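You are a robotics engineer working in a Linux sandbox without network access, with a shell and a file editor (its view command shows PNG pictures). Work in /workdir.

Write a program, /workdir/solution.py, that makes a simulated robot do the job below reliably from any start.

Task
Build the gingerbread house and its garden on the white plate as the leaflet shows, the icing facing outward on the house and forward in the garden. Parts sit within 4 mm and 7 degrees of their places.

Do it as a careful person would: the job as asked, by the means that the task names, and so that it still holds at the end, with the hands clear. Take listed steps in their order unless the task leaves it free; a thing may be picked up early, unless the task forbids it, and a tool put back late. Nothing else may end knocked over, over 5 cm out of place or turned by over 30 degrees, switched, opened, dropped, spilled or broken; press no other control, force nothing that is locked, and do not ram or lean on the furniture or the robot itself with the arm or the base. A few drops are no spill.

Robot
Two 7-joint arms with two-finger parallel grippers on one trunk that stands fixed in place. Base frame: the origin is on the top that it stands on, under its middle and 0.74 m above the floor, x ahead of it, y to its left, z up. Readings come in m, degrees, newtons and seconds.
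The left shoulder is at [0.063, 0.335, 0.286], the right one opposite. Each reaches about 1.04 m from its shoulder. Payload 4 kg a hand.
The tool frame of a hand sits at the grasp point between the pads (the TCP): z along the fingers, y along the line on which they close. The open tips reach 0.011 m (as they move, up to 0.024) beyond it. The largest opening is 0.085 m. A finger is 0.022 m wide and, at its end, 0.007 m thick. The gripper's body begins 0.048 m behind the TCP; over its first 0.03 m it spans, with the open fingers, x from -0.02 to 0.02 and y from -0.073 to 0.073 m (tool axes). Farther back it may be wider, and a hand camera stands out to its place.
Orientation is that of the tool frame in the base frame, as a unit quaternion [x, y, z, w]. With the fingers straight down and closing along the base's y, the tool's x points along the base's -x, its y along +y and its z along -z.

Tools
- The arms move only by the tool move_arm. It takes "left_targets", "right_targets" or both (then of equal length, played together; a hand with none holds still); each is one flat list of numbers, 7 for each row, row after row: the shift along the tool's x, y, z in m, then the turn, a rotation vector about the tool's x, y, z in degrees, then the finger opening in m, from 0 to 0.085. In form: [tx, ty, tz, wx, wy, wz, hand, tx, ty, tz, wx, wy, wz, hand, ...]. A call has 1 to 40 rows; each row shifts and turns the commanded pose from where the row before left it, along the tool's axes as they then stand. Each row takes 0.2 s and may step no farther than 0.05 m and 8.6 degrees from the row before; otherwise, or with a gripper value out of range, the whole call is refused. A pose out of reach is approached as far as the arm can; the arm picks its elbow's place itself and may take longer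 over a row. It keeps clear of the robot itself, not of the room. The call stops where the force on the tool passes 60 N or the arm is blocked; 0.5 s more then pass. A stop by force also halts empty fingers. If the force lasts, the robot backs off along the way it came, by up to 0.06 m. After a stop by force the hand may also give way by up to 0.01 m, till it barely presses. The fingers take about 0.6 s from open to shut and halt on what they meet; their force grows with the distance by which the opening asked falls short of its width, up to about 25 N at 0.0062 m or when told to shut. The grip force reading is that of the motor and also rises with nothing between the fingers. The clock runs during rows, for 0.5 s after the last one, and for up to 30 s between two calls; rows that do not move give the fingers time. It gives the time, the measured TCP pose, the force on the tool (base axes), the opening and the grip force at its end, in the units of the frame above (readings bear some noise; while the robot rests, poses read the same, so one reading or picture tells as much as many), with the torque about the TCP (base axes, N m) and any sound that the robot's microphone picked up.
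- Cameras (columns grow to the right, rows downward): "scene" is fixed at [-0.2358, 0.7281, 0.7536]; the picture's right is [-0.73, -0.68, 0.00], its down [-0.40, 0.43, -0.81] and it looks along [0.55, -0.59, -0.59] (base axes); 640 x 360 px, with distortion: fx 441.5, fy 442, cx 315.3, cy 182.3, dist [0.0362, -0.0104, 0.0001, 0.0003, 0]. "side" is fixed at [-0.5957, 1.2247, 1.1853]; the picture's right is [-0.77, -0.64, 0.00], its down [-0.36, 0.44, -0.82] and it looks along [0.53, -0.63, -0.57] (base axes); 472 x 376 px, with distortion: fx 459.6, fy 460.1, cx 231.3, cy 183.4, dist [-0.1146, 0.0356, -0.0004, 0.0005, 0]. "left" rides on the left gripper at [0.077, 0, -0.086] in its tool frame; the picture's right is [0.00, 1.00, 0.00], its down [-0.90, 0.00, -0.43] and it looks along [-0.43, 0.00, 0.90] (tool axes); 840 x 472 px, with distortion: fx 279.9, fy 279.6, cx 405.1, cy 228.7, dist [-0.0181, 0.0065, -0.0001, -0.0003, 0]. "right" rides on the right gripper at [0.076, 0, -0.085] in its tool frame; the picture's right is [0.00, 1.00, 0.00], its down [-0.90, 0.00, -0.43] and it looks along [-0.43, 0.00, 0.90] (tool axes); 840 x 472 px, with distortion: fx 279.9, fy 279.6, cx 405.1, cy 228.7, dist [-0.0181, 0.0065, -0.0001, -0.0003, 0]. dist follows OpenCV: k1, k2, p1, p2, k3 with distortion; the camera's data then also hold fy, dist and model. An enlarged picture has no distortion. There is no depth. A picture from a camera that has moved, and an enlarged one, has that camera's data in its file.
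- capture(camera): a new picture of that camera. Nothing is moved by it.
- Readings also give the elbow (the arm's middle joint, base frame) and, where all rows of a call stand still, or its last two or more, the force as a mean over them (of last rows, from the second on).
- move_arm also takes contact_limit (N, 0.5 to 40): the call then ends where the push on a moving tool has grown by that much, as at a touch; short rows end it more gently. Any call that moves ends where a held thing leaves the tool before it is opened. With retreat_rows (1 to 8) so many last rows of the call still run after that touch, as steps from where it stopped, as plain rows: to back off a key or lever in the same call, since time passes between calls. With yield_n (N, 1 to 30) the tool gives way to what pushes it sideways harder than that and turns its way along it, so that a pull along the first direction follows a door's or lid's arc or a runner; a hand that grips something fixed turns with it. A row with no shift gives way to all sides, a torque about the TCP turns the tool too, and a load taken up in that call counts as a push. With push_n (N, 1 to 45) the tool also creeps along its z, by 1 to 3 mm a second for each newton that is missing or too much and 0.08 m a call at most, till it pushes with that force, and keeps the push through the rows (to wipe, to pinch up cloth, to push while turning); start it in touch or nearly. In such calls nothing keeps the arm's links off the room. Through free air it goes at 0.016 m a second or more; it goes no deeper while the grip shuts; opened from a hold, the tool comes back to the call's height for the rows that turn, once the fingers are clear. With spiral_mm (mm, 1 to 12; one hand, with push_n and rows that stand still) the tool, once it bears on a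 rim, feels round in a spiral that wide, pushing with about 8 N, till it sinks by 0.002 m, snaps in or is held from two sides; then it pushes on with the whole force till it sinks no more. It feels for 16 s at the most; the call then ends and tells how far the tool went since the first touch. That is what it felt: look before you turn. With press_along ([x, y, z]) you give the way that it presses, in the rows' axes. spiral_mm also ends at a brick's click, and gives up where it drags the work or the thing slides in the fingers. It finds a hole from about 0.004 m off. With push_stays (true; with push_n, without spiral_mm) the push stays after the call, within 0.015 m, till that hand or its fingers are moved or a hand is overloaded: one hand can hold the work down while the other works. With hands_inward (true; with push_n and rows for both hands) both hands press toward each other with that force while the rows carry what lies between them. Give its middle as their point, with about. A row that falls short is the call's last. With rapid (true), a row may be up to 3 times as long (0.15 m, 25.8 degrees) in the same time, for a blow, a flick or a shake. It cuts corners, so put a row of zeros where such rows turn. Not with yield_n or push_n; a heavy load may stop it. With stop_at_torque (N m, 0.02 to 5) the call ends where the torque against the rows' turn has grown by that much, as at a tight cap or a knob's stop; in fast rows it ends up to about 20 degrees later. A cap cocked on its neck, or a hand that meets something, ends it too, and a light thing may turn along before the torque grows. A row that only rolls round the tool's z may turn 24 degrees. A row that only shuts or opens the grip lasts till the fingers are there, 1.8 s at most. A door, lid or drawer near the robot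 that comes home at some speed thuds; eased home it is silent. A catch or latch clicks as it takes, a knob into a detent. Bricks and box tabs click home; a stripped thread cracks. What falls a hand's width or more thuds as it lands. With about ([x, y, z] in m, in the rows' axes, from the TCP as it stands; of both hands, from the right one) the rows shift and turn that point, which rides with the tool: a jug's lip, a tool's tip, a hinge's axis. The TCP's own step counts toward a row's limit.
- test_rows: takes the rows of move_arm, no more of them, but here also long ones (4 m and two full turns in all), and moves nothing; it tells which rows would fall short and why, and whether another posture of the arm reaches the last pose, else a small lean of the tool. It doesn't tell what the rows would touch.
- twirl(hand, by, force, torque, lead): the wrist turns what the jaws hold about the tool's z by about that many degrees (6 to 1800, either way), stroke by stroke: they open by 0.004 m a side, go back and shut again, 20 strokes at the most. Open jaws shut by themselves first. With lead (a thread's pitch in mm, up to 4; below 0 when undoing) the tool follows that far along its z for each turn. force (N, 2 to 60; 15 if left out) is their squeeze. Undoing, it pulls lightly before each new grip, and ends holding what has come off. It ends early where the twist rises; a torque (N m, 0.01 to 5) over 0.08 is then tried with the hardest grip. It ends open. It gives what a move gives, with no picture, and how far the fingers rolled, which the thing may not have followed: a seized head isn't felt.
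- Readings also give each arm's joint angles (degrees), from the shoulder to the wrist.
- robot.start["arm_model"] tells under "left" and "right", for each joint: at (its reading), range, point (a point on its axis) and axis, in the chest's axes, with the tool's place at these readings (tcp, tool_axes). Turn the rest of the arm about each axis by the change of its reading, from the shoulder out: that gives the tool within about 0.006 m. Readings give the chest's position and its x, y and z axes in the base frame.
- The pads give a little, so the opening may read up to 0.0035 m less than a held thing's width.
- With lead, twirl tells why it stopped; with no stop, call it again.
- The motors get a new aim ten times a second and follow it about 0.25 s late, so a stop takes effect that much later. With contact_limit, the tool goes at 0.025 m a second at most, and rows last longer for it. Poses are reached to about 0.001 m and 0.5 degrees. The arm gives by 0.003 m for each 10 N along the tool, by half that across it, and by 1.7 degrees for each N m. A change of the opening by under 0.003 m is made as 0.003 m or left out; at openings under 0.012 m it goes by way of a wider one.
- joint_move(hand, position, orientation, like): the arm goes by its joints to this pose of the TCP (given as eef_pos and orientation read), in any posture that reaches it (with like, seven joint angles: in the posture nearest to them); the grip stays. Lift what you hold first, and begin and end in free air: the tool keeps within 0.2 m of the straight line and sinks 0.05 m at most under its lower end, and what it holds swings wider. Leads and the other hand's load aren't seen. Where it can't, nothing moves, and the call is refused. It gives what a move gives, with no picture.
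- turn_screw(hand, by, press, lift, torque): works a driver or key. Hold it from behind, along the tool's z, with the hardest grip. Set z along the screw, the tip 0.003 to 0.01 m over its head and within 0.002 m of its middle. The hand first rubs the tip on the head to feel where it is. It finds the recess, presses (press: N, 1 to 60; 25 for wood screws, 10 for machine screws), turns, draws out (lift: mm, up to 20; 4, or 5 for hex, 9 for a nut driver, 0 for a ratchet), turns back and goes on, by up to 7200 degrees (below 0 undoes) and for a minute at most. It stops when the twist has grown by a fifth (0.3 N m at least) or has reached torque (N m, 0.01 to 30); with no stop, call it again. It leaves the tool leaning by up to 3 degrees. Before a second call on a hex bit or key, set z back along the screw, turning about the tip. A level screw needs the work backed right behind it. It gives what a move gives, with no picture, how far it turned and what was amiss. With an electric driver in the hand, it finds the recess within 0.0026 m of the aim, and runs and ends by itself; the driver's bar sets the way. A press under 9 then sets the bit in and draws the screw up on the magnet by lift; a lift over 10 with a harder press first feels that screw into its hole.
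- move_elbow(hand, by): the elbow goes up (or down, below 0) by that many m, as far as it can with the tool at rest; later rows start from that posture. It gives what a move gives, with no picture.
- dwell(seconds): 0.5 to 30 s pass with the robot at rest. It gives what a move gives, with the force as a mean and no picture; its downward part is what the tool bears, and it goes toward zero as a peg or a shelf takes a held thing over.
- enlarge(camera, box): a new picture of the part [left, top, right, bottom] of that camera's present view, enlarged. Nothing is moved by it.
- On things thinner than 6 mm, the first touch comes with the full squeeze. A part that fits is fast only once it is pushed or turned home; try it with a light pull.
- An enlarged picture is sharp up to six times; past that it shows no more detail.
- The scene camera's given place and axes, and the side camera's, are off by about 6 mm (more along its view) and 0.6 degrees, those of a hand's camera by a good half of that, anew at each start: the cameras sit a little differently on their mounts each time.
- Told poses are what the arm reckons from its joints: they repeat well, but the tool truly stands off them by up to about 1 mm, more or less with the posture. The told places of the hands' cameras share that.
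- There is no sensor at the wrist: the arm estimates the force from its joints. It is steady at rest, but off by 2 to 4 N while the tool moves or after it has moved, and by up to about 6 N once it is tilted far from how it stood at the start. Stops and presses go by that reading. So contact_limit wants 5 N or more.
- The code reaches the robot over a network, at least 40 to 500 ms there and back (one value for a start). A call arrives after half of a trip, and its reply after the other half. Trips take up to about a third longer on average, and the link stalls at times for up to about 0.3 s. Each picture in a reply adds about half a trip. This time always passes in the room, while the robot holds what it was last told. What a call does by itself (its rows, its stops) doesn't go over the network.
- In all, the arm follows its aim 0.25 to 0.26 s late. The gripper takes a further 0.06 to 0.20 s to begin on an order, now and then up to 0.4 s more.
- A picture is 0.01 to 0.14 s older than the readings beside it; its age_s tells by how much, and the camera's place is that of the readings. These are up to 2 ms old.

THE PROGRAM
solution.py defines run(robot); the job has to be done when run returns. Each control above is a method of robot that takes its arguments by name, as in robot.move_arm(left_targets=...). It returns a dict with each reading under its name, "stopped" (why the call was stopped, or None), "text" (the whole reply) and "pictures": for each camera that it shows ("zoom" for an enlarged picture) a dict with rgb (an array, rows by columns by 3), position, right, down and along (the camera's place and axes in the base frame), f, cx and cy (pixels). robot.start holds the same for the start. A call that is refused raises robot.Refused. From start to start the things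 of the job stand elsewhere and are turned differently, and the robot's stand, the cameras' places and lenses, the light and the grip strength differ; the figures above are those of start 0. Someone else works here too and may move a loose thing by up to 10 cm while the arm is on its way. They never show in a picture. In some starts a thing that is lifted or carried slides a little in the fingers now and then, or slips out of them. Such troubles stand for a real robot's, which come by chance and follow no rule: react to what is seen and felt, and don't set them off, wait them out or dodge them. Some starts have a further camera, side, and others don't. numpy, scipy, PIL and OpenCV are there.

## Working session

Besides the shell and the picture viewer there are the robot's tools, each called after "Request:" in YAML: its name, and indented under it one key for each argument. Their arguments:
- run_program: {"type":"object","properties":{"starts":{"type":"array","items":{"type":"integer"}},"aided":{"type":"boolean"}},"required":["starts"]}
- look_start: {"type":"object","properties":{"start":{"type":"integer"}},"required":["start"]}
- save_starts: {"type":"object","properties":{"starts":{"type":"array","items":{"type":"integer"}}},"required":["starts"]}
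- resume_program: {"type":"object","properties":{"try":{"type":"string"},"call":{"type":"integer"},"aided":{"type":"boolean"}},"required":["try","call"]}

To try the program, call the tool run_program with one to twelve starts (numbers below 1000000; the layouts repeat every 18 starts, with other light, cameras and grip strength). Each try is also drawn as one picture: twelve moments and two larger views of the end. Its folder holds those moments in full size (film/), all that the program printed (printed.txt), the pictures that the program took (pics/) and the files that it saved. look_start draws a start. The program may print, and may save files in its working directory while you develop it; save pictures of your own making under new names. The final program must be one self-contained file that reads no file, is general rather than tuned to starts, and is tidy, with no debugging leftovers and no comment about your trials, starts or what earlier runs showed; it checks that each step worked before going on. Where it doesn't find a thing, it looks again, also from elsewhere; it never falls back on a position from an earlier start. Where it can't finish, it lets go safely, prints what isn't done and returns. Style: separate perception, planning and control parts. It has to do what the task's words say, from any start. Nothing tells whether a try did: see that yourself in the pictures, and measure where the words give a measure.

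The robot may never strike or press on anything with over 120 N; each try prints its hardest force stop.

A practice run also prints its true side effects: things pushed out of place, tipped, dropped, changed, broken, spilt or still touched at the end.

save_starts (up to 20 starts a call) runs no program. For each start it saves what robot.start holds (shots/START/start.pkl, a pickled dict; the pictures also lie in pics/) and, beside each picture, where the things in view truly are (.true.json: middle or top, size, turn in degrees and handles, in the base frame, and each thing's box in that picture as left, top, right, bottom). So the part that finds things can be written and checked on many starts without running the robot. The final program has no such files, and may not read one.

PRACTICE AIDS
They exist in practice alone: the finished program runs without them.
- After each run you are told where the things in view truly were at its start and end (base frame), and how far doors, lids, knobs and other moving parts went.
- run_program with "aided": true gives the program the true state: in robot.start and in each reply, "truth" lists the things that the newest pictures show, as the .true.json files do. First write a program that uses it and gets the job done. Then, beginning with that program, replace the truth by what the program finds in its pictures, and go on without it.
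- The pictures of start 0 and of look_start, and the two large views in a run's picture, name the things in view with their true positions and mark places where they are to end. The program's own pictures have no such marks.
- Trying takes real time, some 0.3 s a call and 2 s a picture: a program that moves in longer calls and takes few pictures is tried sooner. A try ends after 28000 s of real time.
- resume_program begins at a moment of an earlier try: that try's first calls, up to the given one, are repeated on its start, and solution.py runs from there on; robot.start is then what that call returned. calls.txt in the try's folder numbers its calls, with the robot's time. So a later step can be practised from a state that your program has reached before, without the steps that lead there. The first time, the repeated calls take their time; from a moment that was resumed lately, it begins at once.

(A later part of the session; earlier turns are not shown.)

Request:
run_program:
  starts: [84,85,86,87,88,89,90,91,92,93,94,95]

```text
start 84: the program ran to its end; ended at 1687 s after 848 calls; force stops 0; side effects: gb red broken; picture: runs/026_start84/film.png
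truly, at the start (base frame, m): building plate middle [0.324, -0.04, 0.008], turned -98.0 degrees; door gable middle [0.368, 0.334, 0.063], turned -90.0 degrees; window gable middle [0.443, 0.334, 0.063], turned -90.0 degrees; side wall biscuit middle [0.299, 0.334, 0.037], turned -90.0 degrees; side wall biscuit middle [0.234, 0.334, 0.037], turned -90.0 degrees; biscuit tree middle [0.41, -0.264, 0.043], turned -87.0 degrees; biscuit tree middle [0.414, -0.349, 0.043], turned -87.0 degrees; gingerbread man middle [0.418, -0.434, 0.04], turned -87.0 degrees; biscuit fence middle [0.232, -0.277, 0.026], turned -87.0 degrees; biscuit fence middle [0.316, -0.273, 0.026], turned -87.0 degrees; roof biscuit middle [0.411, 0.199, 0.016], turned -90.0 degrees; roof biscuit middle [0.267, 0.199, 0.016], turned -90.0 degrees; candy stick middle [0.285, -0.45, 0.021], turned -87.0 degrees; red lollipop middle [0.368, -0.377, 0.014], turned 72.0 degrees; yellow lollipop middle [0.246, -0.376, 0.042], turned -87.0 degrees; yellow t-shirt middle [0.589, -0.02, 0.04], its own corners (two of the hem, then the upper outer ends) [[0.508, -0.015, 0.007], [0.584, 0.003, 0.006], [0.605, -0.118, 0.006], [0.528, 0.053, 0.008]], the middle of its top edge [0.681, -0.073, 0.007], 17% lying open
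truly, at the end (base frame, m): building plate middle [0.324, -0.04, 0.008], turned -98.0 degrees; door gable middle [0.305, -0.037, 0.063], turned -98.0 degrees; window gable middle [0.399, -0.05, 0.063], turned 82.0 degrees; side wall biscuit middle [0.359, 0.002, 0.037], turned 172.0 degrees; side wall biscuit middle [0.346, -0.09, 0.037], turned -8.0 degrees; biscuit tree middle [0.386, 0.048, 0.043], turned -98.0 degrees; biscuit tree middle [0.358, -0.142, 0.043], turned -98.0 degrees; gingerbread man middle [0.418, -0.433, 0.04], turned -87.0 degrees; biscuit fence middle [0.232, -0.277, 0.026], turned -87.0 degrees; biscuit fence middle [0.317, -0.273, 0.026], turned -87.0 degrees; roof biscuit middle [0.346, -0.081, 0.099], turned 82.0 degrees; roof biscuit middle [0.358, -0.006, 0.099], turned -98.0 degrees; candy stick middle [0.352, -0.044, 0.126], turned -98.0 degrees; red lollipop middle [0.316, 0.064, 0.042], turned -64.0 degrees; yellow lollipop middle [0.291, -0.137, 0.042], turned 95.0 degrees
Setback: the fingers met something beside the red lollipop
Setback: the fingers did not get hold of the red lollipop
Setback: the red lollipop is not where it was
Setback: the red lollipop is not where it was
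Setback: the red lollipop is not where it was
Not done: red lollipop, fence, fence, gingerbread man

start 85: the program ran to its end; ended at 1438 s after 899 calls; force stops 0; side effects: none; picture: runs/026_start85/film.png
truly, at the start (base frame, m): building plate middle [0.271, -0.059, 0.008], turned 2.0 degrees; door gable middle [0.318, 0.334, 0.063], turned -90.0 degrees; window gable middle [0.393, 0.334, 0.063], turned -90.0 degrees; side wall biscuit middle [0.249, 0.334, 0.037], turned -90.0 degrees; side wall biscuit middle [0.184, 0.334, 0.037], turned -90.0 degrees; biscuit tree middle [0.382, -0.277, 0.043], turned -95.0 degrees; biscuit tree middle [0.374, -0.361, 0.043], turned -95.0 degrees; gingerbread man middle [0.367, -0.446, 0.04], turned -95.0 degrees; biscuit fence middle [0.204, -0.266, 0.026], turned -95.0 degrees; biscuit fence middle [0.288, -0.273, 0.026], turned -95.0 degrees; roof biscuit middle [0.361, 0.199, 0.016], turned -90.0 degrees; roof biscuit middle [0.217, 0.199, 0.016], turned -90.0 degrees; candy stick middle [0.233, -0.444, 0.021], turned -95.0 degrees; red lollipop middle [0.315, -0.345, 0.013], turned -119.0 degrees; yellow lollipop middle [0.205, -0.366, 0.042], turned -95.0 degrees; yellow t-shirt middle [0.539, -0.02, 0.04], its own corners (two of the hem, then the upper outer ends) [[0.458, -0.015, 0.007], [0.534, 0.003, 0.006], [0.555, -0.118, 0.006], [0.478, 0.053, 0.008]], the middle of its top edge [0.631, -0.073, 0.007], 17% lying open
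truly, at the end (base frame, m): building plate middle [0.271, -0.059, 0.008], turned 2.0 degrees; door gable middle [0.271, -0.078, 0.063], turned 2.0 degrees; window gable middle [0.268, 0.017, 0.063], turned -178.0 degrees; side wall biscuit middle [0.223, -0.032, 0.037], turned -88.0 degrees; side wall biscuit middle [0.316, -0.029, 0.037], turned 92.0 degrees; biscuit tree middle [0.173, -0.013, 0.043], turned 2.0 degrees; biscuit tree middle [0.365, -0.006, 0.043], turned 2.0 degrees; gingerbread man middle [0.274, -0.138, 0.04], turned 1.0 degrees; biscuit fence middle [0.2, -0.139, 0.026], turned 2.0 degrees; biscuit fence middle [0.347, -0.134, 0.026], turned 2.0 degrees; roof biscuit middle [0.231, -0.032, 0.099], turned 2.0 degrees; roof biscuit middle [0.308, -0.03, 0.099], turned -178.0 degrees; candy stick middle [0.27, -0.03, 0.126], turned 2.0 degrees; red lollipop middle [0.176, -0.083, 0.042], turned 120.0 degrees; yellow lollipop middle [0.369, -0.075, 0.042], turned -134.0 degrees; leaflet middle [0.552, 0.358, 0.133], turned -91.0 degrees
Setback: the fingers did not get hold of the roof
The house and its garden are built.

start 86: the program ran to its end; ended at 1361 s after 817 calls; force stops 0; side effects: none; picture: runs/026_start86/film.png
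truly, at the start (base frame, m): building plate middle [0.249, -0.051, 0.008], turned -90.0 degrees; door gable middle [0.368, 0.334, 0.063], turned -90.0 degrees; window gable middle [0.443, 0.334, 0.063], turned -90.0 degrees; side wall biscuit middle [0.299, 0.334, 0.037], turned -90.0 degrees; side wall biscuit middle [0.234, 0.334, 0.037], turned -90.0 degrees; biscuit tree middle [0.385, -0.26, 0.043], turned -90.0 degrees; biscuit tree middle [0.385, -0.345, 0.043], turned -90.0 degrees; gingerbread man middle [0.386, -0.43, 0.04], turned -90.0 degrees; biscuit fence middle [0.206, -0.266, 0.026], turned -90.0 degrees; biscuit fence middle [0.291, -0.265, 0.026], turned -90.0 degrees; roof biscuit middle [0.411, 0.199, 0.016], turned -90.0 degrees; roof biscuit middle [0.267, 0.199, 0.016], turned -90.0 degrees; candy stick middle [0.252, -0.44, 0.021], turned -90.0 degrees; red lollipop middle [0.351, -0.316, 0.013], turned -136.0 degrees; yellow lollipop middle [0.217, -0.366, 0.042], turned -90.0 degrees; yellow t-shirt middle [0.589, -0.02, 0.04], its own corners (two of the hem, then the upper outer ends) [[0.508, -0.015, 0.007], [0.584, 0.003, 0.006], [0.605, -0.118, 0.006], [0.528, 0.053, 0.008]], the middle of its top edge [0.681, -0.073, 0.007], 17% lying open
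truly, at the end (base frame, m): building plate middle [0.249, -0.051, 0.008], turned -90.0 degrees; door gable middle [0.229, -0.052, 0.063], turned -90.0 degrees; window gable middle [0.325, -0.051, 0.063], turned 90.0 degrees; side wall biscuit middle [0.277, -0.005, 0.037], turned -180.0 degrees; side wall biscuit middle [0.277, -0.098, 0.037], turned 0.0 degrees; biscuit tree middle [0.297, -0.148, 0.043], turned -90.0 degrees; biscuit tree middle [0.298, 0.045, 0.043], turned -90.0 degrees; gingerbread man middle [0.17, -0.051, 0.04], turned -90.0 degrees; biscuit fence middle [0.171, -0.125, 0.026], turned -90.0 degrees; biscuit fence middle [0.171, 0.022, 0.026], turned -90.0 degrees; roof biscuit middle [0.277, -0.09, 0.099], turned 90.0 degrees; roof biscuit middle [0.277, -0.013, 0.099], turned -90.0 degrees; candy stick middle [0.278, -0.052, 0.126], turned -90.0 degrees; red lollipop middle [0.23, 0.044, 0.042], turned 48.0 degrees; yellow lollipop middle [0.229, -0.149, 0.042], turned 139.0 degrees; leaflet middle [0.59, 0.36, 0.133], turned -90.0 degrees
The house and its garden are built.

start 87: the program ran to its end; ended at 1199 s after 744 calls; force stops 0; side effects: none; picture: runs/026_start87/film.png
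truly, at the start (base frame, m): building plate middle [0.278, -0.076, 0.008], turned 12.0 degrees; door gable middle [0.368, 0.284, 0.063], turned -90.0 degrees; window gable middle [0.443, 0.284, 0.063], turned -90.0 degrees; side wall biscuit middle [0.299, 0.284, 0.037], turned -90.0 degrees; side wall biscuit middle [0.234, 0.284, 0.037], turned -90.0 degrees; biscuit tree middle [0.428, -0.313, 0.043], turned -88.0 degrees; biscuit tree middle [0.431, -0.398, 0.043], turned -88.0 degrees; gingerbread man middle [0.433, -0.483, 0.04], turned -88.0 degrees; biscuit fence middle [0.249, -0.324, 0.026], turned -88.0 degrees; biscuit fence middle [0.334, -0.321, 0.026], turned -88.0 degrees; roof biscuit middle [0.411, 0.149, 0.016], turned -90.0 degrees; roof biscuit middle [0.267, 0.149, 0.016], turned -90.0 degrees; candy stick middle [0.3, -0.498, 0.021], turned -88.0 degrees; red lollipop middle [0.388, -0.429, 0.014], turned 60.0 degrees; yellow lollipop middle [0.263, -0.424, 0.042], turned -88.0 degrees; yellow t-shirt middle [0.589, -0.07, 0.04], its own corners (two of the hem, then the upper outer ends) [[0.508, -0.065, 0.007], [0.584, -0.047, 0.006], [0.605, -0.168, 0.006], [0.528, 0.003, 0.008]], the middle of its top edge [0.681, -0.123, 0.007], 17% lying open
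truly, at the end (base frame, m): building plate middle [0.278, -0.076, 0.008], turned 12.0 degrees; door gable middle [0.282, -0.095, 0.063], turned 12.0 degrees; window gable middle [0.262, -0.001, 0.063], turned -168.0 degrees; side wall biscuit middle [0.227, -0.058, 0.037], turned -78.0 degrees; side wall biscuit middle [0.318, -0.038, 0.037], turned 102.0 degrees; biscuit tree middle [0.174, -0.048, 0.043], turned 12.0 degrees; biscuit tree middle [0.362, -0.008, 0.043], turned 11.0 degrees; gingerbread man middle [0.295, -0.153, 0.04], turned 12.0 degrees; biscuit fence middle [0.223, -0.167, 0.026], turned 12.0 degrees; biscuit fence middle [0.365, -0.137, 0.026], turned 12.0 degrees; roof biscuit middle [0.235, -0.057, 0.099], turned 12.0 degrees; roof biscuit middle [0.309, -0.04, 0.099], turned -168.0 degrees; candy stick middle [0.272, -0.048, 0.126], turned 12.0 degrees; red lollipop middle [0.187, -0.115, 0.042], turned -142.0 degrees; yellow lollipop middle [0.378, -0.075, 0.042], turned -104.0 degrees; blue biscuit tray middle [0.337, -0.401, 0.01], turned -88.0 degrees
The house and its garden are built.

start 88: the program ran to its end; ended at 1369 s after 729 calls; force stops 0; side effects: none; picture: runs/026_start88/film.png
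truly, at the start (base frame, m): building plate middle [0.266, 0.012, 0.008], turned -68.0 degrees; door gable middle [0.368, 0.384, 0.063], turned -90.0 degrees; window gable middle [0.443, 0.384, 0.063], turned -90.0 degrees; side wall biscuit middle [0.299, 0.384, 0.037], turned -90.0 degrees; side wall biscuit middle [0.234, 0.384, 0.037], turned -90.0 degrees; biscuit tree middle [0.4, -0.239, 0.043], turned -96.0 degrees; biscuit tree middle [0.391, -0.323, 0.043], turned -96.0 degrees; gingerbread man middle [0.382, -0.408, 0.04], turned -96.0 degrees; biscuit fence middle [0.221, -0.225, 0.026], turned -96.0 degrees; biscuit fence middle [0.306, -0.234, 0.026], turned -96.0 degrees; roof biscuit middle [0.411, 0.249, 0.016], turned -90.0 degrees; roof biscuit middle [0.267, 0.249, 0.016], turned -90.0 degrees; candy stick middle [0.248, -0.404, 0.021], turned -96.0 degrees; red lollipop middle [0.279, -0.371, 0.014], turned -91.0 degrees; yellow lollipop middle [0.221, -0.326, 0.042], turned -96.0 degrees; yellow t-shirt middle [0.589, 0.03, 0.04], its own corners (two of the hem, then the upper outer ends) [[0.508, 0.035, 0.007], [0.584, 0.053, 0.006], [0.605, -0.068, 0.006], [0.528, 0.103, 0.008]], the middle of its top edge [0.681, -0.023, 0.007], 17% lying open
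truly, at the end (base frame, m): building plate middle [0.266, 0.012, 0.008], turned -68.0 degrees; door gable middle [0.247, 0.004, 0.063], turned -68.0 degrees; window gable middle [0.336, 0.04, 0.063], turned 112.0 degrees; side wall biscuit middle [0.309, -0.021, 0.037], turned 22.0 degrees; side wall biscuit middle [0.275, 0.065, 0.037], turned -158.0 degrees; biscuit tree middle [0.347, -0.06, 0.043], turned -68.0 degrees; biscuit tree middle [0.275, 0.119, 0.043], turned -68.0 degrees; gingerbread man middle [0.192, -0.018, 0.04], turned -67.0 degrees; biscuit fence middle [0.221, -0.085, 0.026], turned -69.0 degrees; biscuit fence middle [0.166, 0.051, 0.026], turned -68.0 degrees; roof biscuit middle [0.306, -0.013, 0.099], turned 112.0 degrees; roof biscuit middle [0.278, 0.057, 0.099], turned -68.0 degrees; candy stick middle [0.292, 0.022, 0.126], turned -68.0 degrees; red lollipop middle [0.211, 0.095, 0.042], turned 12.0 degrees; yellow lollipop middle [0.284, -0.087, 0.042], turned -103.0 degrees; leaflet middle [0.601, 0.411, 0.133], turned -91.0 degrees
The house and its garden are built.

start 89: the program ran to its end; ended at 1181 s after 768 calls; force stops 0; side effects: none; picture: runs/026_start89/film.png
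truly, at the start (base frame, m): building plate middle [0.268, 0.017, 0.008], turned -23.0 degrees; door gable middle [0.368, 0.384, 0.063], turned -90.0 degrees; window gable middle [0.443, 0.384, 0.063], turned -90.0 degrees; side wall biscuit middle [0.299, 0.384, 0.037], turned -90.0 degrees; side wall biscuit middle [0.234, 0.384, 0.037], turned -90.0 degrees; biscuit tree middle [0.421, -0.221, 0.043], turned -93.0 degrees; biscuit tree middle [0.417, -0.306, 0.043], turned -93.0 degrees; gingerbread man middle [0.413, -0.391, 0.04], turned -93.0 degrees; biscuit fence middle [0.243, -0.218, 0.026], turned -93.0 degrees; biscuit fence middle [0.328, -0.222, 0.026], turned -93.0 degrees; roof biscuit middle [0.411, 0.249, 0.016], turned -90.0 degrees; roof biscuit middle [0.267, 0.249, 0.016], turned -90.0 degrees; candy stick middle [0.279, -0.395, 0.021], turned -93.0 degrees; red lollipop middle [0.3, -0.329, 0.014], turned -40.0 degrees; yellow lollipop middle [0.248, -0.318, 0.042], turned -93.0 degrees; yellow t-shirt middle [0.589, 0.03, 0.04], its own corners (two of the hem, then the upper outer ends) [[0.508, 0.035, 0.007], [0.584, 0.053, 0.006], [0.605, -0.068, 0.006], [0.528, 0.103, 0.008]], the middle of its top edge [0.681, -0.023, 0.007], 17% lying open
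truly, at the end (base frame, m): building plate middle [0.268, 0.017, 0.008], turned -23.0 degrees; door gable middle [0.26, -0.001, 0.063], turned -23.0 degrees; window gable middle [0.298, 0.087, 0.063], turned 157.0 degrees; side wall biscuit middle [0.322, 0.024, 0.037], turned 67.0 degrees; side wall biscuit middle [0.236, 0.061, 0.037], turned -113.0 degrees; biscuit tree middle [0.199, 0.1, 0.043], turned -23.0 degrees; biscuit tree middle [0.375, 0.023, 0.043], turned -23.0 degrees; gingerbread man middle [0.236, -0.056, 0.04], turned -24.0 degrees; biscuit fence middle [0.304, -0.084, 0.026], turned -23.0 degrees; biscuit fence middle [0.169, -0.025, 0.026], turned -24.0 degrees; roof biscuit middle [0.244, 0.058, 0.099], turned -23.0 degrees; roof biscuit middle [0.314, 0.028, 0.099], turned 157.0 degrees; candy stick middle [0.279, 0.043, 0.126], turned -23.0 degrees; red lollipop middle [0.17, 0.035, 0.042], turned -12.0 degrees; yellow lollipop middle [0.349, -0.04, 0.042], turned -107.0 degrees; leaflet middle [0.59, 0.41, 0.133], turned -90.0 degrees
The house and its garden are built.

start 90: the program ran to its end; ended at 533 s after 259 calls; force stops 0; side effects: none; picture: runs/026_start90/film.png
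truly, at the start (base frame, m): building plate middle [0.184, -0.012, 0.008], turned -90.0 degrees; door gable middle [0.318, 0.384, 0.063], turned -90.0 degrees; window gable middle [0.393, 0.384, 0.063], turned -90.0 degrees; side wall biscuit middle [0.249, 0.384, 0.037], turned -90.0 degrees; side wall biscuit middle [0.184, 0.384, 0.037], turned -90.0 degrees; biscuit tree middle [0.373, -0.221, 0.043], turned -90.0 degrees; biscuit tree middle [0.373, -0.306, 0.043], turned -90.0 degrees; gingerbread man middle [0.374, -0.391, 0.04], turned -90.0 degrees; biscuit fence middle [0.194, -0.227, 0.026], turned -90.0 degrees; biscuit fence middle [0.279, -0.227, 0.026], turned -90.0 degrees; roof biscuit middle [0.361, 0.249, 0.016], turned -90.0 degrees; roof biscuit middle [0.217, 0.249, 0.016], turned -90.0 degrees; candy stick middle [0.24, -0.402, 0.021], turned -90.0 degrees; red lollipop middle [0.336, -0.347, 0.014], turned 131.0 degrees; yellow lollipop middle [0.205, -0.327, 0.042], turned -90.0 degrees; blue biscuit tray middle [0.279, -0.307, 0.01], turned -90.0 degrees
truly, at the end (base frame, m): building plate middle [0.184, -0.012, 0.008], turned -90.0 degrees; door gable middle [0.318, 0.384, 0.063], turned -90.0 degrees; window gable middle [0.26, -0.013, 0.063], turned 90.0 degrees; side wall biscuit middle [0.213, 0.034, 0.037], turned 179.0 degrees; side wall biscuit middle [0.184, 0.384, 0.037], turned -90.0 degrees; biscuit tree middle [0.373, -0.221, 0.043], turned -90.0 degrees; biscuit tree middle [0.373, -0.306, 0.043], turned -90.0 degrees; gingerbread man middle [0.374, -0.391, 0.04], turned -90.0 degrees; biscuit fence middle [0.194, -0.227, 0.026], turned -90.0 degrees; biscuit fence middle [0.279, -0.227, 0.026], turned -90.0 degrees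; roof biscuit middle [0.361, 0.249, 0.016], turned -90.0 degrees; roof biscuit middle [0.217, 0.249, 0.016], turned -90.0 degrees; candy stick middle [0.24, -0.402, 0.021], turned -90.0 degrees; red lollipop middle [0.336, -0.347, 0.014], turned 131.0 degrees; yellow lollipop middle [0.205, -0.327, 0.042], turned -90.0 degrees; leaflet middle [0.54, 0.41, 0.133], turned -90.0 degrees
Setback: no way was found to bring the side wall to its place
Setback: no way was found to bring the side wall to its place
Setback: no way was found to bring the side wall to its place
Setback: no way was found to bring the side wall to its place
Setback: no way was found to bring the side wall to its place
Not done: side wall, door gable, roof, roof, candy stick, tree, tree, yellow lollipop, red lollipop, fence, fence, gingerbread man

start 91: the program ran to its end; ended at 1366 s after 799 calls; force stops 0; side effects: none; picture: runs/026_start91/film.png
truly, at the start (base frame, m): building plate middle [0.283, -0.033, 0.008], turned -180.0 degrees; door gable middle [0.368, 0.334, 0.063], turned -90.0 degrees; window gable middle [0.443, 0.334, 0.063], turned -90.0 degrees; side wall biscuit middle [0.299, 0.334, 0.037], turned -90.0 degrees; side wall biscuit middle [0.234, 0.334, 0.037], turned -90.0 degrees; biscuit tree middle [0.423, -0.257, 0.043], turned -85.0 degrees; biscuit tree middle [0.43, -0.342, 0.043], turned -85.0 degrees; gingerbread man middle [0.437, -0.427, 0.04], turned -85.0 degrees; biscuit fence middle [0.245, -0.277, 0.026], turned -85.0 degrees; biscuit fence middle [0.33, -0.27, 0.026], turned -85.0 degrees; roof biscuit middle [0.411, 0.199, 0.016], turned -90.0 degrees; roof biscuit middle [0.267, 0.199, 0.016], turned -90.0 degrees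; candy stick middle [0.305, -0.448, 0.021], turned -85.0 degrees; red lollipop middle [0.314, -0.408, 0.014], turned 141.0 degrees; yellow lollipop middle [0.263, -0.376, 0.042], turned -85.0 degrees; yellow t-shirt middle [0.589, -0.02, 0.04], its own corners (two of the hem, then the upper outer ends) [[0.508, -0.015, 0.007], [0.584, 0.003, 0.006], [0.605, -0.118, 0.006], [0.528, 0.053, 0.008]], the middle of its top edge [0.681, -0.073, 0.007], 17% lying open
truly, at the end (base frame, m): building plate middle [0.282, -0.033, 0.008], turned -180.0 degrees; door gable middle [0.283, -0.013, 0.063], turned -180.0 degrees; window gable middle [0.283, -0.108, 0.063], turned 0.0 degrees; side wall biscuit middle [0.329, -0.061, 0.037], turned 90.0 degrees; side wall biscuit middle [0.236, -0.061, 0.037], turned -90.0 degrees; biscuit tree middle [0.186, -0.082, 0.043], turned -180.0 degrees; biscuit tree middle [0.379, -0.081, 0.043], turned -180.0 degrees; gingerbread man middle [0.282, 0.046, 0.04], turned -180.0 degrees; biscuit fence middle [0.355, 0.045, 0.026], turned -180.0 degrees; biscuit fence middle [0.209, 0.045, 0.026], turned -179.0 degrees; roof biscuit middle [0.321, -0.06, 0.099], turned -180.0 degrees; roof biscuit middle [0.245, -0.061, 0.099], turned 0.0 degrees; candy stick middle [0.283, -0.061, 0.126], turned 0.0 degrees; red lollipop middle [0.38, -0.012, 0.042], turned -115.0 degrees; yellow lollipop middle [0.184, -0.013, 0.042], turned 33.0 degrees; leaflet middle [0.59, 0.36, 0.133], turned -90.0 degrees
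The house and its garden are built.

start 92: the program ran to its end; ended at 1397 s after 754 calls; force stops 0; side effects: none; picture: runs/026_start92/film.png
truly, at the start (base frame, m): building plate middle [0.262, -0.007, 0.008], turned -86.0 degrees; door gable middle [0.368, 0.384, 0.063], turned -90.0 degrees; window gable middle [0.443, 0.384, 0.063], turned -90.0 degrees; side wall biscuit middle [0.299, 0.384, 0.037], turned -90.0 degrees; side wall biscuit middle [0.234, 0.384, 0.037], turned -90.0 degrees; biscuit tree middle [0.408, -0.244, 0.043], turned -98.0 degrees; biscuit tree middle [0.395, -0.328, 0.043], turned -98.0 degrees; gingerbread man middle [0.383, -0.413, 0.04], turned -98.0 degrees; biscuit fence middle [0.23, -0.223, 0.026], turned -98.0 degrees; biscuit fence middle [0.314, -0.236, 0.026], turned -98.0 degrees; roof biscuit middle [0.411, 0.249, 0.016], turned -90.0 degrees; roof biscuit middle [0.267, 0.249, 0.016], turned -90.0 degrees; candy stick middle [0.249, -0.403, 0.021], turned -98.0 degrees; red lollipop middle [0.258, -0.36, 0.014], turned 82.0 degrees; yellow lollipop middle [0.225, -0.323, 0.042], turned -98.0 degrees; yellow t-shirt middle [0.589, 0.03, 0.04], its own corners (two of the hem, then the upper outer ends) [[0.508, 0.035, 0.007], [0.584, 0.053, 0.006], [0.605, -0.068, 0.006], [0.528, 0.103, 0.008]], the middle of its top edge [0.681, -0.023, 0.007], 17% lying open
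truly, at the end (base frame, m): building plate middle [0.262, -0.007, 0.008], turned -86.0 degrees; door gable middle [0.242, -0.008, 0.063], turned -86.0 degrees; window gable middle [0.337, -0.002, 0.063], turned 94.0 degrees; side wall biscuit middle [0.293, -0.051, 0.037], turned 4.0 degrees; side wall biscuit middle [0.287, 0.041, 0.037], turned -176.0 degrees; biscuit tree middle [0.316, -0.099, 0.043], turned -86.0 degrees; biscuit tree middle [0.305, 0.092, 0.043], turned -86.0 degrees; gingerbread man middle [0.183, -0.012, 0.04], turned -86.0 degrees; biscuit fence middle [0.189, -0.085, 0.026], turned -87.0 degrees; biscuit fence middle [0.179, 0.061, 0.026], turned -86.0 degrees; roof biscuit middle [0.292, -0.043, 0.099], turned 94.0 degrees; roof biscuit middle [0.287, 0.033, 0.099], turned -86.0 degrees; candy stick middle [0.291, -0.005, 0.126], turned -86.0 degrees; red lollipop middle [0.235, 0.09, 0.042], turned 76.0 degrees; yellow lollipop middle [0.248, -0.106, 0.042], turned -135.0 degrees; leaflet middle [0.594, 0.413, 0.133], turned -91.0 degrees
The house and its garden are built.

start 93: the program ran to its end; ended at 1192 s after 783 calls; force stops 0; side effects: none; picture: runs/026_start93/film.png
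truly, at the start (base frame, m): building plate middle [0.268, 0.02, 0.008], turned 7.0 degrees; door gable middle [0.368, 0.384, 0.063], turned -90.0 degrees; window gable middle [0.443, 0.384, 0.063], turned -90.0 degrees; side wall biscuit middle [0.299, 0.384, 0.037], turned -90.0 degrees; side wall biscuit middle [0.234, 0.384, 0.037], turned -90.0 degrees; biscuit tree middle [0.405, -0.252, 0.043], turned -98.0 degrees; biscuit tree middle [0.393, -0.336, 0.043], turned -98.0 degrees; gingerbread man middle [0.382, -0.421, 0.04], turned -98.0 degrees; biscuit fence middle [0.227, -0.233, 0.026], turned -98.0 degrees; biscuit fence middle [0.312, -0.244, 0.026], turned -98.0 degrees; roof biscuit middle [0.411, 0.249, 0.016], turned -90.0 degrees; roof biscuit middle [0.267, 0.249, 0.016], turned -90.0 degrees; candy stick middle [0.248, -0.412, 0.021], turned -98.0 degrees; red lollipop middle [0.276, -0.369, 0.014], turned -17.0 degrees; yellow lollipop middle [0.224, -0.333, 0.042], turned -98.0 degrees; yellow t-shirt middle [0.589, 0.03, 0.04], its own corners (two of the hem, then the upper outer ends) [[0.508, 0.035, 0.007], [0.584, 0.053, 0.006], [0.605, -0.068, 0.006], [0.528, 0.103, 0.008]], the middle of its top edge [0.681, -0.023, 0.007], 17% lying open
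truly, at the end (base frame, m): building plate middle [0.268, 0.02, 0.008], turned 7.0 degrees; door gable middle [0.27, 0.001, 0.063], turned 7.0 degrees; window gable middle [0.259, 0.096, 0.063], turned -173.0 degrees; side wall biscuit middle [0.311, 0.054, 0.037], turned 96.0 degrees; side wall biscuit middle [0.219, 0.043, 0.037], turned -83.0 degrees; biscuit tree middle [0.167, 0.058, 0.043], turned 6.0 degrees; biscuit tree middle [0.358, 0.08, 0.043], turned 7.0 degrees; gingerbread man middle [0.278, -0.058, 0.04], turned 6.0 degrees; biscuit fence middle [0.205, -0.066, 0.026], turned 7.0 degrees; biscuit fence middle [0.35, -0.049, 0.026], turned 6.0 degrees; roof biscuit middle [0.303, 0.053, 0.099], turned -173.0 degrees; roof biscuit middle [0.227, 0.044, 0.099], turned -173.0 degrees; candy stick middle [0.265, 0.048, 0.126], turned 7.0 degrees; red lollipop middle [0.173, -0.011, 0.042], turned 107.0 degrees; yellow lollipop middle [0.368, 0.012, 0.042], turned -123.0 degrees; leaflet middle [0.601, 0.413, 0.133], turned -91.0 degrees
The house and its garden are built.

start 94: the program ran to its end; ended at 1437 s after 782 calls; force stops 0; side effects: none; picture: runs/026_start94/film.png
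truly, at the start (base frame, m): building plate middle [0.309, -0.017, 0.008], turned -87.0 degrees; door gable middle [0.368, 0.384, 0.063], turned -90.0 degrees; window gable middle [0.443, 0.384, 0.063], turned -90.0 degrees; side wall biscuit middle [0.299, 0.384, 0.037], turned -90.0 degrees; side wall biscuit middle [0.234, 0.384, 0.037], turned -90.0 degrees; biscuit tree middle [0.394, -0.23, 0.043], turned -91.0 degrees; biscuit tree middle [0.393, -0.315, 0.043], turned -91.0 degrees; gingerbread man middle [0.393, -0.4, 0.04], turned -91.0 degrees; biscuit fence middle [0.215, -0.234, 0.026], turned -91.0 degrees; biscuit fence middle [0.3, -0.235, 0.026], turned -91.0 degrees; roof biscuit middle [0.411, 0.249, 0.016], turned -90.0 degrees; roof biscuit middle [0.267, 0.249, 0.016], turned -90.0 degrees; candy stick middle [0.259, -0.409, 0.021], turned -91.0 degrees; red lollipop middle [0.331, -0.34, 0.014], turned -19.0 degrees; yellow lollipop middle [0.224, -0.334, 0.042], turned -91.0 degrees; yellow t-shirt middle [0.589, 0.03, 0.04], its own corners (two of the hem, then the upper outer ends) [[0.508, 0.035, 0.007], [0.584, 0.053, 0.006], [0.605, -0.068, 0.006], [0.528, 0.103, 0.008]], the middle of its top edge [0.681, -0.023, 0.007], 17% lying open
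truly, at the end (base frame, m): building plate middle [0.309, -0.017, 0.008], turned -87.0 degrees; door gable middle [0.289, -0.018, 0.063], turned -87.0 degrees; window gable middle [0.385, -0.014, 0.063], turned 93.0 degrees; side wall biscuit middle [0.34, -0.063, 0.037], turned 2.0 degrees; side wall biscuit middle [0.335, 0.031, 0.037], turned -177.0 degrees; biscuit tree middle [0.353, 0.081, 0.043], turned -87.0 degrees; biscuit tree middle [0.362, -0.111, 0.043], turned -87.0 degrees; gingerbread man middle [0.23, -0.021, 0.04], turned -87.0 degrees; biscuit fence middle [0.234, -0.094, 0.026], turned -87.0 degrees; biscuit fence middle [0.228, 0.052, 0.026], turned -87.0 degrees; roof biscuit middle [0.336, 0.022, 0.099], turned -88.0 degrees; roof biscuit middle [0.339, -0.054, 0.099], turned 92.0 degrees; candy stick middle [0.338, -0.016, 0.126], turned -88.0 degrees; red lollipop middle [0.284, 0.08, 0.042], turned -173.0 degrees; yellow lollipop middle [0.291, -0.116, 0.042], turned 165.0 degrees; leaflet middle [0.59, 0.41, 0.133], turned -90.0 degrees
The house and its garden are built.

start 95: the program ran to its end; ended at 1177 s after 792 calls; force stops 0; side effects: none; picture: runs/026_start95/film.png
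truly, at the start (base frame, m): building plate middle [0.317, 0.014, 0.008], turned -91.0 degrees; door gable middle [0.368, 0.384, 0.063], turned -90.0 degrees; window gable middle [0.443, 0.384, 0.063], turned -90.0 degrees; side wall biscuit middle [0.299, 0.384, 0.037], turned -90.0 degrees; side wall biscuit middle [0.234, 0.384, 0.037], turned -90.0 degrees; biscuit tree middle [0.419, -0.261, 0.043], turned -103.0 degrees; biscuit tree middle [0.4, -0.343, 0.043], turned -103.0 degrees; gingerbread man middle [0.382, -0.426, 0.04], turned -103.0 degrees; biscuit fence middle [0.243, -0.226, 0.026], turned -103.0 degrees; biscuit fence middle [0.326, -0.245, 0.026], turned -103.0 degrees; roof biscuit middle [0.411, 0.249, 0.016], turned -90.0 degrees; roof biscuit middle [0.267, 0.249, 0.016], turned -90.0 degrees; candy stick middle [0.249, -0.407, 0.021], turned -103.0 degrees; red lollipop middle [0.287, -0.263, 0.014], turned 24.0 degrees; yellow lollipop middle [0.231, -0.326, 0.042], turned -103.0 degrees; yellow t-shirt middle [0.589, 0.03, 0.04], its own corners (two of the hem, then the upper outer ends) [[0.508, 0.035, 0.007], [0.584, 0.053, 0.006], [0.605, -0.068, 0.006], [0.528, 0.103, 0.008]], the middle of its top edge [0.681, -0.023, 0.007], 17% lying open
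truly, at the end (base frame, m): building plate middle [0.317, 0.014, 0.008], turned -91.0 degrees; door gable middle [0.297, 0.014, 0.063], turned -91.0 degrees; window gable middle [0.393, 0.013, 0.063], turned 89.0 degrees; side wall biscuit middle [0.344, -0.034, 0.037], turned 0.0 degrees; side wall biscuit middle [0.346, 0.06, 0.037], turned 179.0 degrees; biscuit tree middle [0.366, 0.108, 0.043], turned -91.0 degrees; biscuit tree middle [0.364, -0.083, 0.043], turned -91.0 degrees; gingerbread man middle [0.238, 0.014, 0.04], turned -91.0 degrees; biscuit fence middle [0.238, -0.059, 0.026], turned -91.0 degrees; biscuit fence middle [0.24, 0.087, 0.026], turned -90.0 degrees; roof biscuit middle [0.344, -0.025, 0.099], turned 89.0 degrees; roof biscuit middle [0.345, 0.052, 0.099], turned -91.0 degrees; candy stick middle [0.345, 0.013, 0.126], turned -91.0 degrees; red lollipop middle [0.298, 0.112, 0.042], turned -50.0 degrees; yellow lollipop middle [0.296, -0.084, 0.042], turned -69.0 degrees; leaflet middle [0.59, 0.41, 0.133], turned -90.0 degrees
The house and its garden are built.
```

```bash
cd /workdir; awk '/== red lolli|staging/{f=1} f' runs/026_start84/log.txt | grep -v "plate q\|> k.*view" | cut -c1-190 | head -150
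```

```text
[ 924 c517] staging 100.0 [8.33 8.36 8.5  8.71]
[ 924 c517] staging 19.00022910010415 [8.33 8.36 8.5  8.71]
[ 924 c517] == red lollipop by right cost 4.3
[ 962 c522]    > k148_pick
[ 962 c522]   pick look q 0.55 n 121 [ 0.27  0.73  1.79 -5.73  0.01  0.86]
[ 965 c524]    > k149_pick
[ 965 c524]   pick look q 0.45 n 119 [-0.04  0.96 -0.32  0.93  0.02 -0.14]
[ 968 c526] STOPPED right stopped in row 2 (right hand): the force on the tool changed by as much as was asked; the commanded pose now lies on the row's line, as far along as the tool got [-
[ 970 c527] STOPPED right stopped in row 1 (right hand): the force on the tool changed by as much as was asked; the commanded pose now lies on the row's line, as far along as the tool got [-
[ 970 c527] TROUBLE the fingers met something beside the red lollipop
[ 988 c536] plate [324.93 -39.75  16.  ] -98.47 0.9888268156424581
[1011 c546]    again fence q 0.98 [ 0.17 -0.06 -0.03 -0.01 -0.    0.15]
[1011 c546]    again fence q 0.95 [-0.32 -0.01 -0.01 -0.01  0.   -0.03]
[1011 c546]    again red lollipop q 0.95 [-0.13  3.95 -0.59  4.75  0.01 -0.71]
[1011 c546]    again gingerbread man q 0.93 [-0.37 -0.09 -0.01  0.02  0.01 -0.08]
[1045 c563]    again fence q 1.00 [-0.08  0.13 -0.04 -0.01  0.04 -0.1 ]
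[1045 c563]    again red lollipop q 0.89 [-0.04  0.09 -0.21  0.11 -0.02 -0.02]
[1045 c563]    again gingerbread man q 0.94 [ 0.28  0.13 -0.    0.    0.03  0.04]
[1045 c563]    > k160_clutter
[1045 c563] staging 100.0 [8.36 8.39 8.48 8.73]
[1045 c563] == red lollipop by right cost 10.9
[1082 c568]    > k161_pick
[1082 c568]   pick look q 0.99 n 120 [ 0.18  0.58  1.22 -0.    0.    0.  ]
[1085 c570]    > k162_pick
[1085 c570]   pick look q 0.90 n 104 [ 0.04  0.22  0.07  0.17 -0.   -0.02]
[1088 c572]   at grasp [ 0.04 -0.52  0.57  0.23 -0.24 -0.  ]
[1090 c573]    grip 7.1 -> 7.2 0.1 N
[1092 c574]    grip 6.3 -> 6.4 0.3 N
[1094 c575]    grip 5.5 -> 6.0 2.6 N
[1097 c576]    grip 5.2 -> 4.4 31.7 N
[1098 c577] TROUBLE the fingers did not get hold of the red lollipop
[1116 c586] plate [325.06 -39.68  16.  ] -98.46 0.9972067039106145
[1139 c596]    again fence q 0.99 [-0.14 -0.1  -0.02 -0.01  0.    0.22]
[1139 c596]    again fence q 0.96 [-0.18  0.09 -0.   -0.01 -0.   -0.06]
[1139 c596]    again red lollipop q 0.46 [ -0.09  -5.19  -0.64 -10.09  -0.     1.51]
[1139 c596]    again gingerbread man q 0.90 [-0.53 -0.16  0.01  0.    0.01 -0.03]
[1139 c596]    found red lollipop [ 366.8  -370.65   12.46] 5.8 q 0.86 True
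[1173 c612]    again fence q 1.00 [ 0.26  0.11 -0.   -0.01  0.02 -0.28]
[1173 c612]    again gingerbread man q 0.95 [ 0.67  0.19  0.03  0.01  0.04 -0.14]
[1173 c612]    again red lollipop q 0.79 [ 0.06 -0.39  0.09  0.22  0.   -0.03]
[1173 c612]    > k173_clutter
[1173 c612] staging 100.0 [8.36 8.39 8.47 8.73]
[1173 c612] == red lollipop by right cost 9.5
[1220 c617]    > k174_pick
[1220 c617]   pick look q 0.88 n 121 [ 0.17  0.48  1.18  0.17  0.   -0.03]
[1222 c619]    > k175_pick
[1222 c619]   pick look q 0.87 n 120 [-0.04  0.07 -0.07  0.06  0.01 -0.01]
[1226 c621]   at grasp [ 0.57 -0.04  0.45 -0.04 -0.24  0.19]
[1227 c622]    grip 24.8 -> 24.8 0.0 N
[1229 c623]    grip 23.9 -> 24.0 0.0 N
[1231 c624]    grip 23.1 -> 23.6 0.8 N
[1233 c625]    grip 22.9 -> 23.6 0.3 N
[1235 c626]    grip 22.9 -> 23.2 2.1 N
[1238 c627]    grip 22.6 -> 23.6 1.0 N
[1239 c628]    grip 22.6 -> 23.2 2.3 N
[1244 c630]   lifted gap 23.2 force 2.5
[1268 c638] STATE 10
[1289 c649]    again red lollipop q 0.82 [-0.33  1.76 -2.28 -0.92  0.02  0.13]
[1289 c649]    > k179_clutter
[1289 c649] == red lollipop by right cost 8.3
[1304 c655]    > k180_pick
[1304 c655]   pick look q 0.78 n 121 [ 0.32  0.3   2.14 -0.37  0.01  0.05]
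[1307 c657]    > k181_pick
[1307 c657]   pick look q 0.74 n 121 [ 0.01 -0.11  0.02 -0.05 -0.    0.01]
[1312 c659]   at grasp [ 0.18  0.33 -1.16 -0.01  0.18  0.05]
[1313 c660]    grip 24.8 -> 24.8 0.0 N
[1315 c661]    grip 23.9 -> 24.0 0.1 N
[1317 c662]    grip 23.1 -> 23.2 0.8 N
[1319 c663]    grip 22.6 -> 23.2 2.6 N
[1324 c665]   lifted gap 23.2 force 2.7
[1337 c670]   watcher True [0.16 0.27 0.25]
[1337 c672]    > k182_put
[1337 c672]    > k183_put
[1337 c672]    part q 0.77 [(87, 119), (73, 90)] [ 0.01 -1.06 -2.55 -1.64  0.82  0.37] from seat [ -0.76   0.74 148.72  -1.44   0.88   0.33]
[1344 c676]    > k184_put
[1344 c676]    > k185_put
[1344 c676]    part q 0.85 [(96, 118), (62, 67)] [-0.25  0.3   0.9   0.21 -0.09  0.03] from seat [ 0.19  0.08 28.25  0.07 -0.08 -0.16]
[1347 c680]    > k186_put
[1347 c680]    > k187_put
[1347 c680]    part q 0.89 [(104, 118), (60, 67)] [-0.37 -0.01  0.26  0.09  0.28  0.68] from seat [-0.22  0.54 14.23  0.19  0.19  0.42]
[1349 c681]     h 12.5 lag -0.0 push -0.1 [-0.05  0.36 -0.06  0.12  0.16 -0.06] F [-2.3  1.6  3. ] g 23.2/2.9
[1350 c682]     h 9.9 lag 0.1 push -1.3 [-0.07 -0.49  0.03  0.12  0.16 -0.06] F [-2.1  1.5  1.7] g 23.2/2.7
[1352 c683]     h 7.9 lag 0.7 push -1.6 [-0.18 -0.23  0.64  0.12  0.16 -0.06] F [-1.9  1.5  1.4] g 23.2/2.5
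[1352 c685]    > k188_put
[1352 c685]    > k189_put
[1352 c685]    part q 0.86 [(88, 103), (45, 52)] [ 0.19  0.03 -0.43 -0.05  0.03 -0.13] from seat [-0.01 -0.38  7.93  0.06  0.19 -0.18]
[1352 c685]   enter rise 0.2 far 0.4
[1354 c686]     h 4.5 lag 0.2 push 0.1 [-0.15 -0.54  0.16  0.11  0.16 -0.06] F [-2.5  2.   1.5] g 23.2/3.1
[1355 c687]     h 0.6 lag 1.0 push -0.5 [-0.23 -0.49  0.99 -0.25  0.05 -0.11] F [-1.9  2.5  0.9] g 23.2/2.1
[1359 c691]    > k190_put
[1359 c691]    > k191_put
[1359 c691]    part q 0.77 [(79, 98), (68, 93)] [-0.21 -0.58  0.96 -2.01  9.64  1.7 ] from seat [-0.35 -0.72  0.91 -2.01  9.64  1.67]
[1386 c705]    inspect red lollipop q 0.66 n 306 [ 0.02 -0.81  0.91 -4.3   8.92 31.59]
[1386 c705]    > k196_inspect
[1386 c705]    > k197_inspect
[1386 c705]    > k198_inspect
[1386 c705]    > k199_inspect
[1386 c705] REOPEN red lollipop
[1386 c705] STATE 10
[1386 c705] == red lollipop by left cost 1.3
[1407 c710]    > k200_pick
[1407 c710]   pick look q 0.75 n 69 [-0.49 -3.53 -0.19 -0.63 -0.11  3.68]
[1409 c712]    > k201_pick
[1409 c712]   pick look q 0.57 n 74 [ 0.09  0.26  0.02  0.18  0.03 -1.04]
[1412 c714]   at grasp [ 0.28  0.34  0.03  0.15 -0.07 -0.11]
[1414 c715]    grip 24.8 -> 24.4 0.0 N
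[1416 c716]    grip 23.5 -> 23.2 0.0 N
[1418 c717]    grip 22.6 -> 22.8 0.3 N
[1420 c718]    grip 22.2 -> 22.8 0.1 N
[1422 c719]    grip 22.2 -> 22.8 0.1 N
[1424 c720]    grip 22.1 -> 22.4 1.4 N
[1426 c721]    grip 21.8 -> 22.4 0.9 N
[1428 c722]    grip 21.8 -> 22.4 1.9 N
[1430 c723]    grip 21.8 -> 22.4 0.9 N
[1432 c724]    grip 21.8 -> 22.4 0.8 N
[1434 c725]    grip 21.8 -> 22.0 1.6 N
[1438 c727]   lifted gap 22.0 force 2.6
[1446 c731]   watcher True [ 0.18 -0.1   0.16]
[1446 c733]    > k202_put
[1446 c733]    > k203_put
[1446 c733]    part q 0.73 [(69, 103), (82, 105)] [ 0.41  0.59  1.98  1.08  0.63 -0.61] from seat [  2.24   2.09 152.48   1.24   0.61  -0.68]
[1452 c737]    > k204_put
[1452 c737]    > k205_put
[1452 c737]    part q 0.65 [(55, 101), (72, 94)] [-0.16  0.63 -0.87  0.35 -1.24 -0.74] from seat [-0.73  0.68 26.4   0.17 -1.14 -0.5 ]
[1456 c741]    > k206_put
[1456 c741]    > k207_put
[1456 c741]    part q 0.64 [(53, 101), (72, 94)] [ 0.25 -0.01 -0.07 -0.11  0.21 -0.65] from seat [ 0.05 -0.53 13.98 -0.02  0.02 -0.58]
[1458 c742]     h 12.5 lag 0.4 push 1.8 [-0.22 -0.21  0.38 -0.01  0.02 -0.1 ] F [0.1 0.1 1.1] g 22.0/2.4
[1459 c743]     h 9.9 lag 0.2 push -1.2 [ 0.34  0.02  0.18 -0.1  -0.12 -0.1 ] F [-1.1  2.  -0.1] g 22.0/2.4
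[1460 c744]     h 7.9 lag -0.2 push -0.1 [ 0.07 -0.3  -0.22 -0.01  0.02 -0.1 ] F [-2.5  1.6  1. ] g 22.0/1.8
[1460 c746]    > k208_put
[1460 c746]    > k209_put
[1460 c746]    part q 0.60 [(38, 84), (59, 78)] [-0.36 -0.2  -0.99 -0.14  0.16 -0.45] from seat [-0.23 -0.53  6.92 -0.18  0.18 -0.55]
[1460 c746]   enter rise -1.2 far 1.3
[1462 c747]     h 4.5 lag 0.0 push 0.9 [ 0.06  0.09  0.   -0.03  0.02 -0.1 ] F [-2.   1.6  1.9] g 22.0/2.0
[1463 c748]     h 0.6 lag 0.1 push 0.6 [ 0.41  0.08  0.1  -0.03  0.02 -0.1 ] F [-2.7  2.7  1.6] g 22.0/2.1
[1467 c752]    > k210_put
[1467 c752]    > k211_put
[1467 c752]    part q 0.49 [(8, 53), (72, 110)] [-6.8  -2.47  1.63 -2.97 -1.16 -0.02] from seat [-6.71 -2.5   1.67 -2.95 -1.14 -0.02]
[1504 c769]    inspect red lollipop q 0.61 n 307 [-2.68 -6.66  1.35 -2.51 -2.21 44.97]
[1504 c769]    > k216_inspect
[1504 c769]    > k217_inspect
[1504 c769]    > k218_inspect
[1504 c769]    > k219_inspect
[1504 c769] REOPEN red lollipop
[1504 c769] STATE 10
[1504 c769] == red lollipop by right cost 0.0
[1519 c773]    > k220_pick
[1519 c773]   pick look q 0.45 n 69 [-2.87 -1.72 -0.04  0.   -0.01  0.1 ]
[1519 c773] TROUBLE the red lollipop is not where it was
```

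```bash
cd /workdir && grep "==\|TROUBLE\|cal \|found" runs/026_start90/log.txt | cut -c1-150 | head -40; grep -l "plate \[18[34]" runs/*/log.txt | while read f; do echo $f; grep "== " $f | sed 's/.*== //' | awk '{printf "%s%s%s ", substr($1,1,2), substr($(NF-2),1,1), $NF}'; echo; done; ls runs/026_start90/*.pkl | grep state
```

```text
[  57 c19] cal left 4 [184.38 -12.7   15.85] -90.21 0.9899756986634265 [ 0.07 -0.71  6.8  -0.21 -0.19  0.42]
[  90 c33] cal right 4 [184.13 -12.65  15.65] -90.36 0.9891707920792079 [-2.43  2.31  0.74 -0.36 -0.13 -0.01]
[ 105 c40]    found red lollipop [ 332.6  -349.85   12.56] 41.44 q 0.98 True
[ 105 c40]    found fence [ 193.03 -226.96   24.36] -89.64 q 0.98 True
[ 105 c40]    found fence [ 278.19 -226.39   24.34] -89.63 q 0.98 True
[ 105 c40]    found yellow lollipop [ 203.72 -327.45   37.22] 9.84 q 0.92 True
[ 105 c40]    found gingerbread man [ 374.8  -391.66   38.7 ] -89.43 q 0.89 True
[ 105 c40]    found tree [ 373.55 -220.72   42.05] -88.65 q 0.90 True
[ 105 c40]    found tree [ 374.09 -306.38   42.05] -89.38 q 0.84 True
[ 105 c40]    found candy stick [ 239.61 -402.38   20.98] 0.23 q 0.74 True
[ 128 c49]    found roof [361.87 248.74  14.13] -179.94 q 0.99 True
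[ 128 c49]    found roof [217.68 248.6   14.17] -0.05 q 0.99 True
[ 128 c49]    found side wall [249.31 383.4   37.08] -90.08 q 0.92 True
[ 128 c49]    found side wall [184.46 383.4   37.06] -89.85 q 0.89 True
[ 128 c49]    found door gable [319.36 383.95  61.89] -90.05 q 0.85 True
[ 128 c49]    found window gable [394.43 384.04  61.92] -90.29 q 0.88 True
[ 128 c49] == window gable by left cost 1.2
[ 199 c92] == side wall by right cost 3.8
[ 283 c147] TROUBLE no way was found to bring the side wall to its place
[ 348 c177] TROUBLE no way was found to bring the side wall to its place
[ 408 c204] TROUBLE no way was found to bring the side wall to its place
[ 467 c230] TROUBLE no way was found to bring the side wall to its place
[ 526 c257] TROUBLE no way was found to bring the side wall to its place
runs/016_start0/log.txt
wil1.2 sir3.5 sir10.4 dol0.3 ror3.9 rol4.9 cal3.1 trr1.6 trr2.0 trl2.1 trr2.7 trr3.2 yel1.1 yel0.7 yel0.8 yel0.8 yel0.9 
runs/018_start54/log.txt
wil1.2 sir4.3 sir10.4 dol0.3 ror3.9 rol4.9 cal3.1 trr1.1 trr2.0 yel1.1 rer8.4 rer8.5 rer9.9 fel2.8 fer3.9 gir7.3 
runs/026_start90/log.txt
wil1.2 sir3.8 
runs/026_start90/state01_c92.pkl
runs/026_start90/state02_c147.pkl
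```

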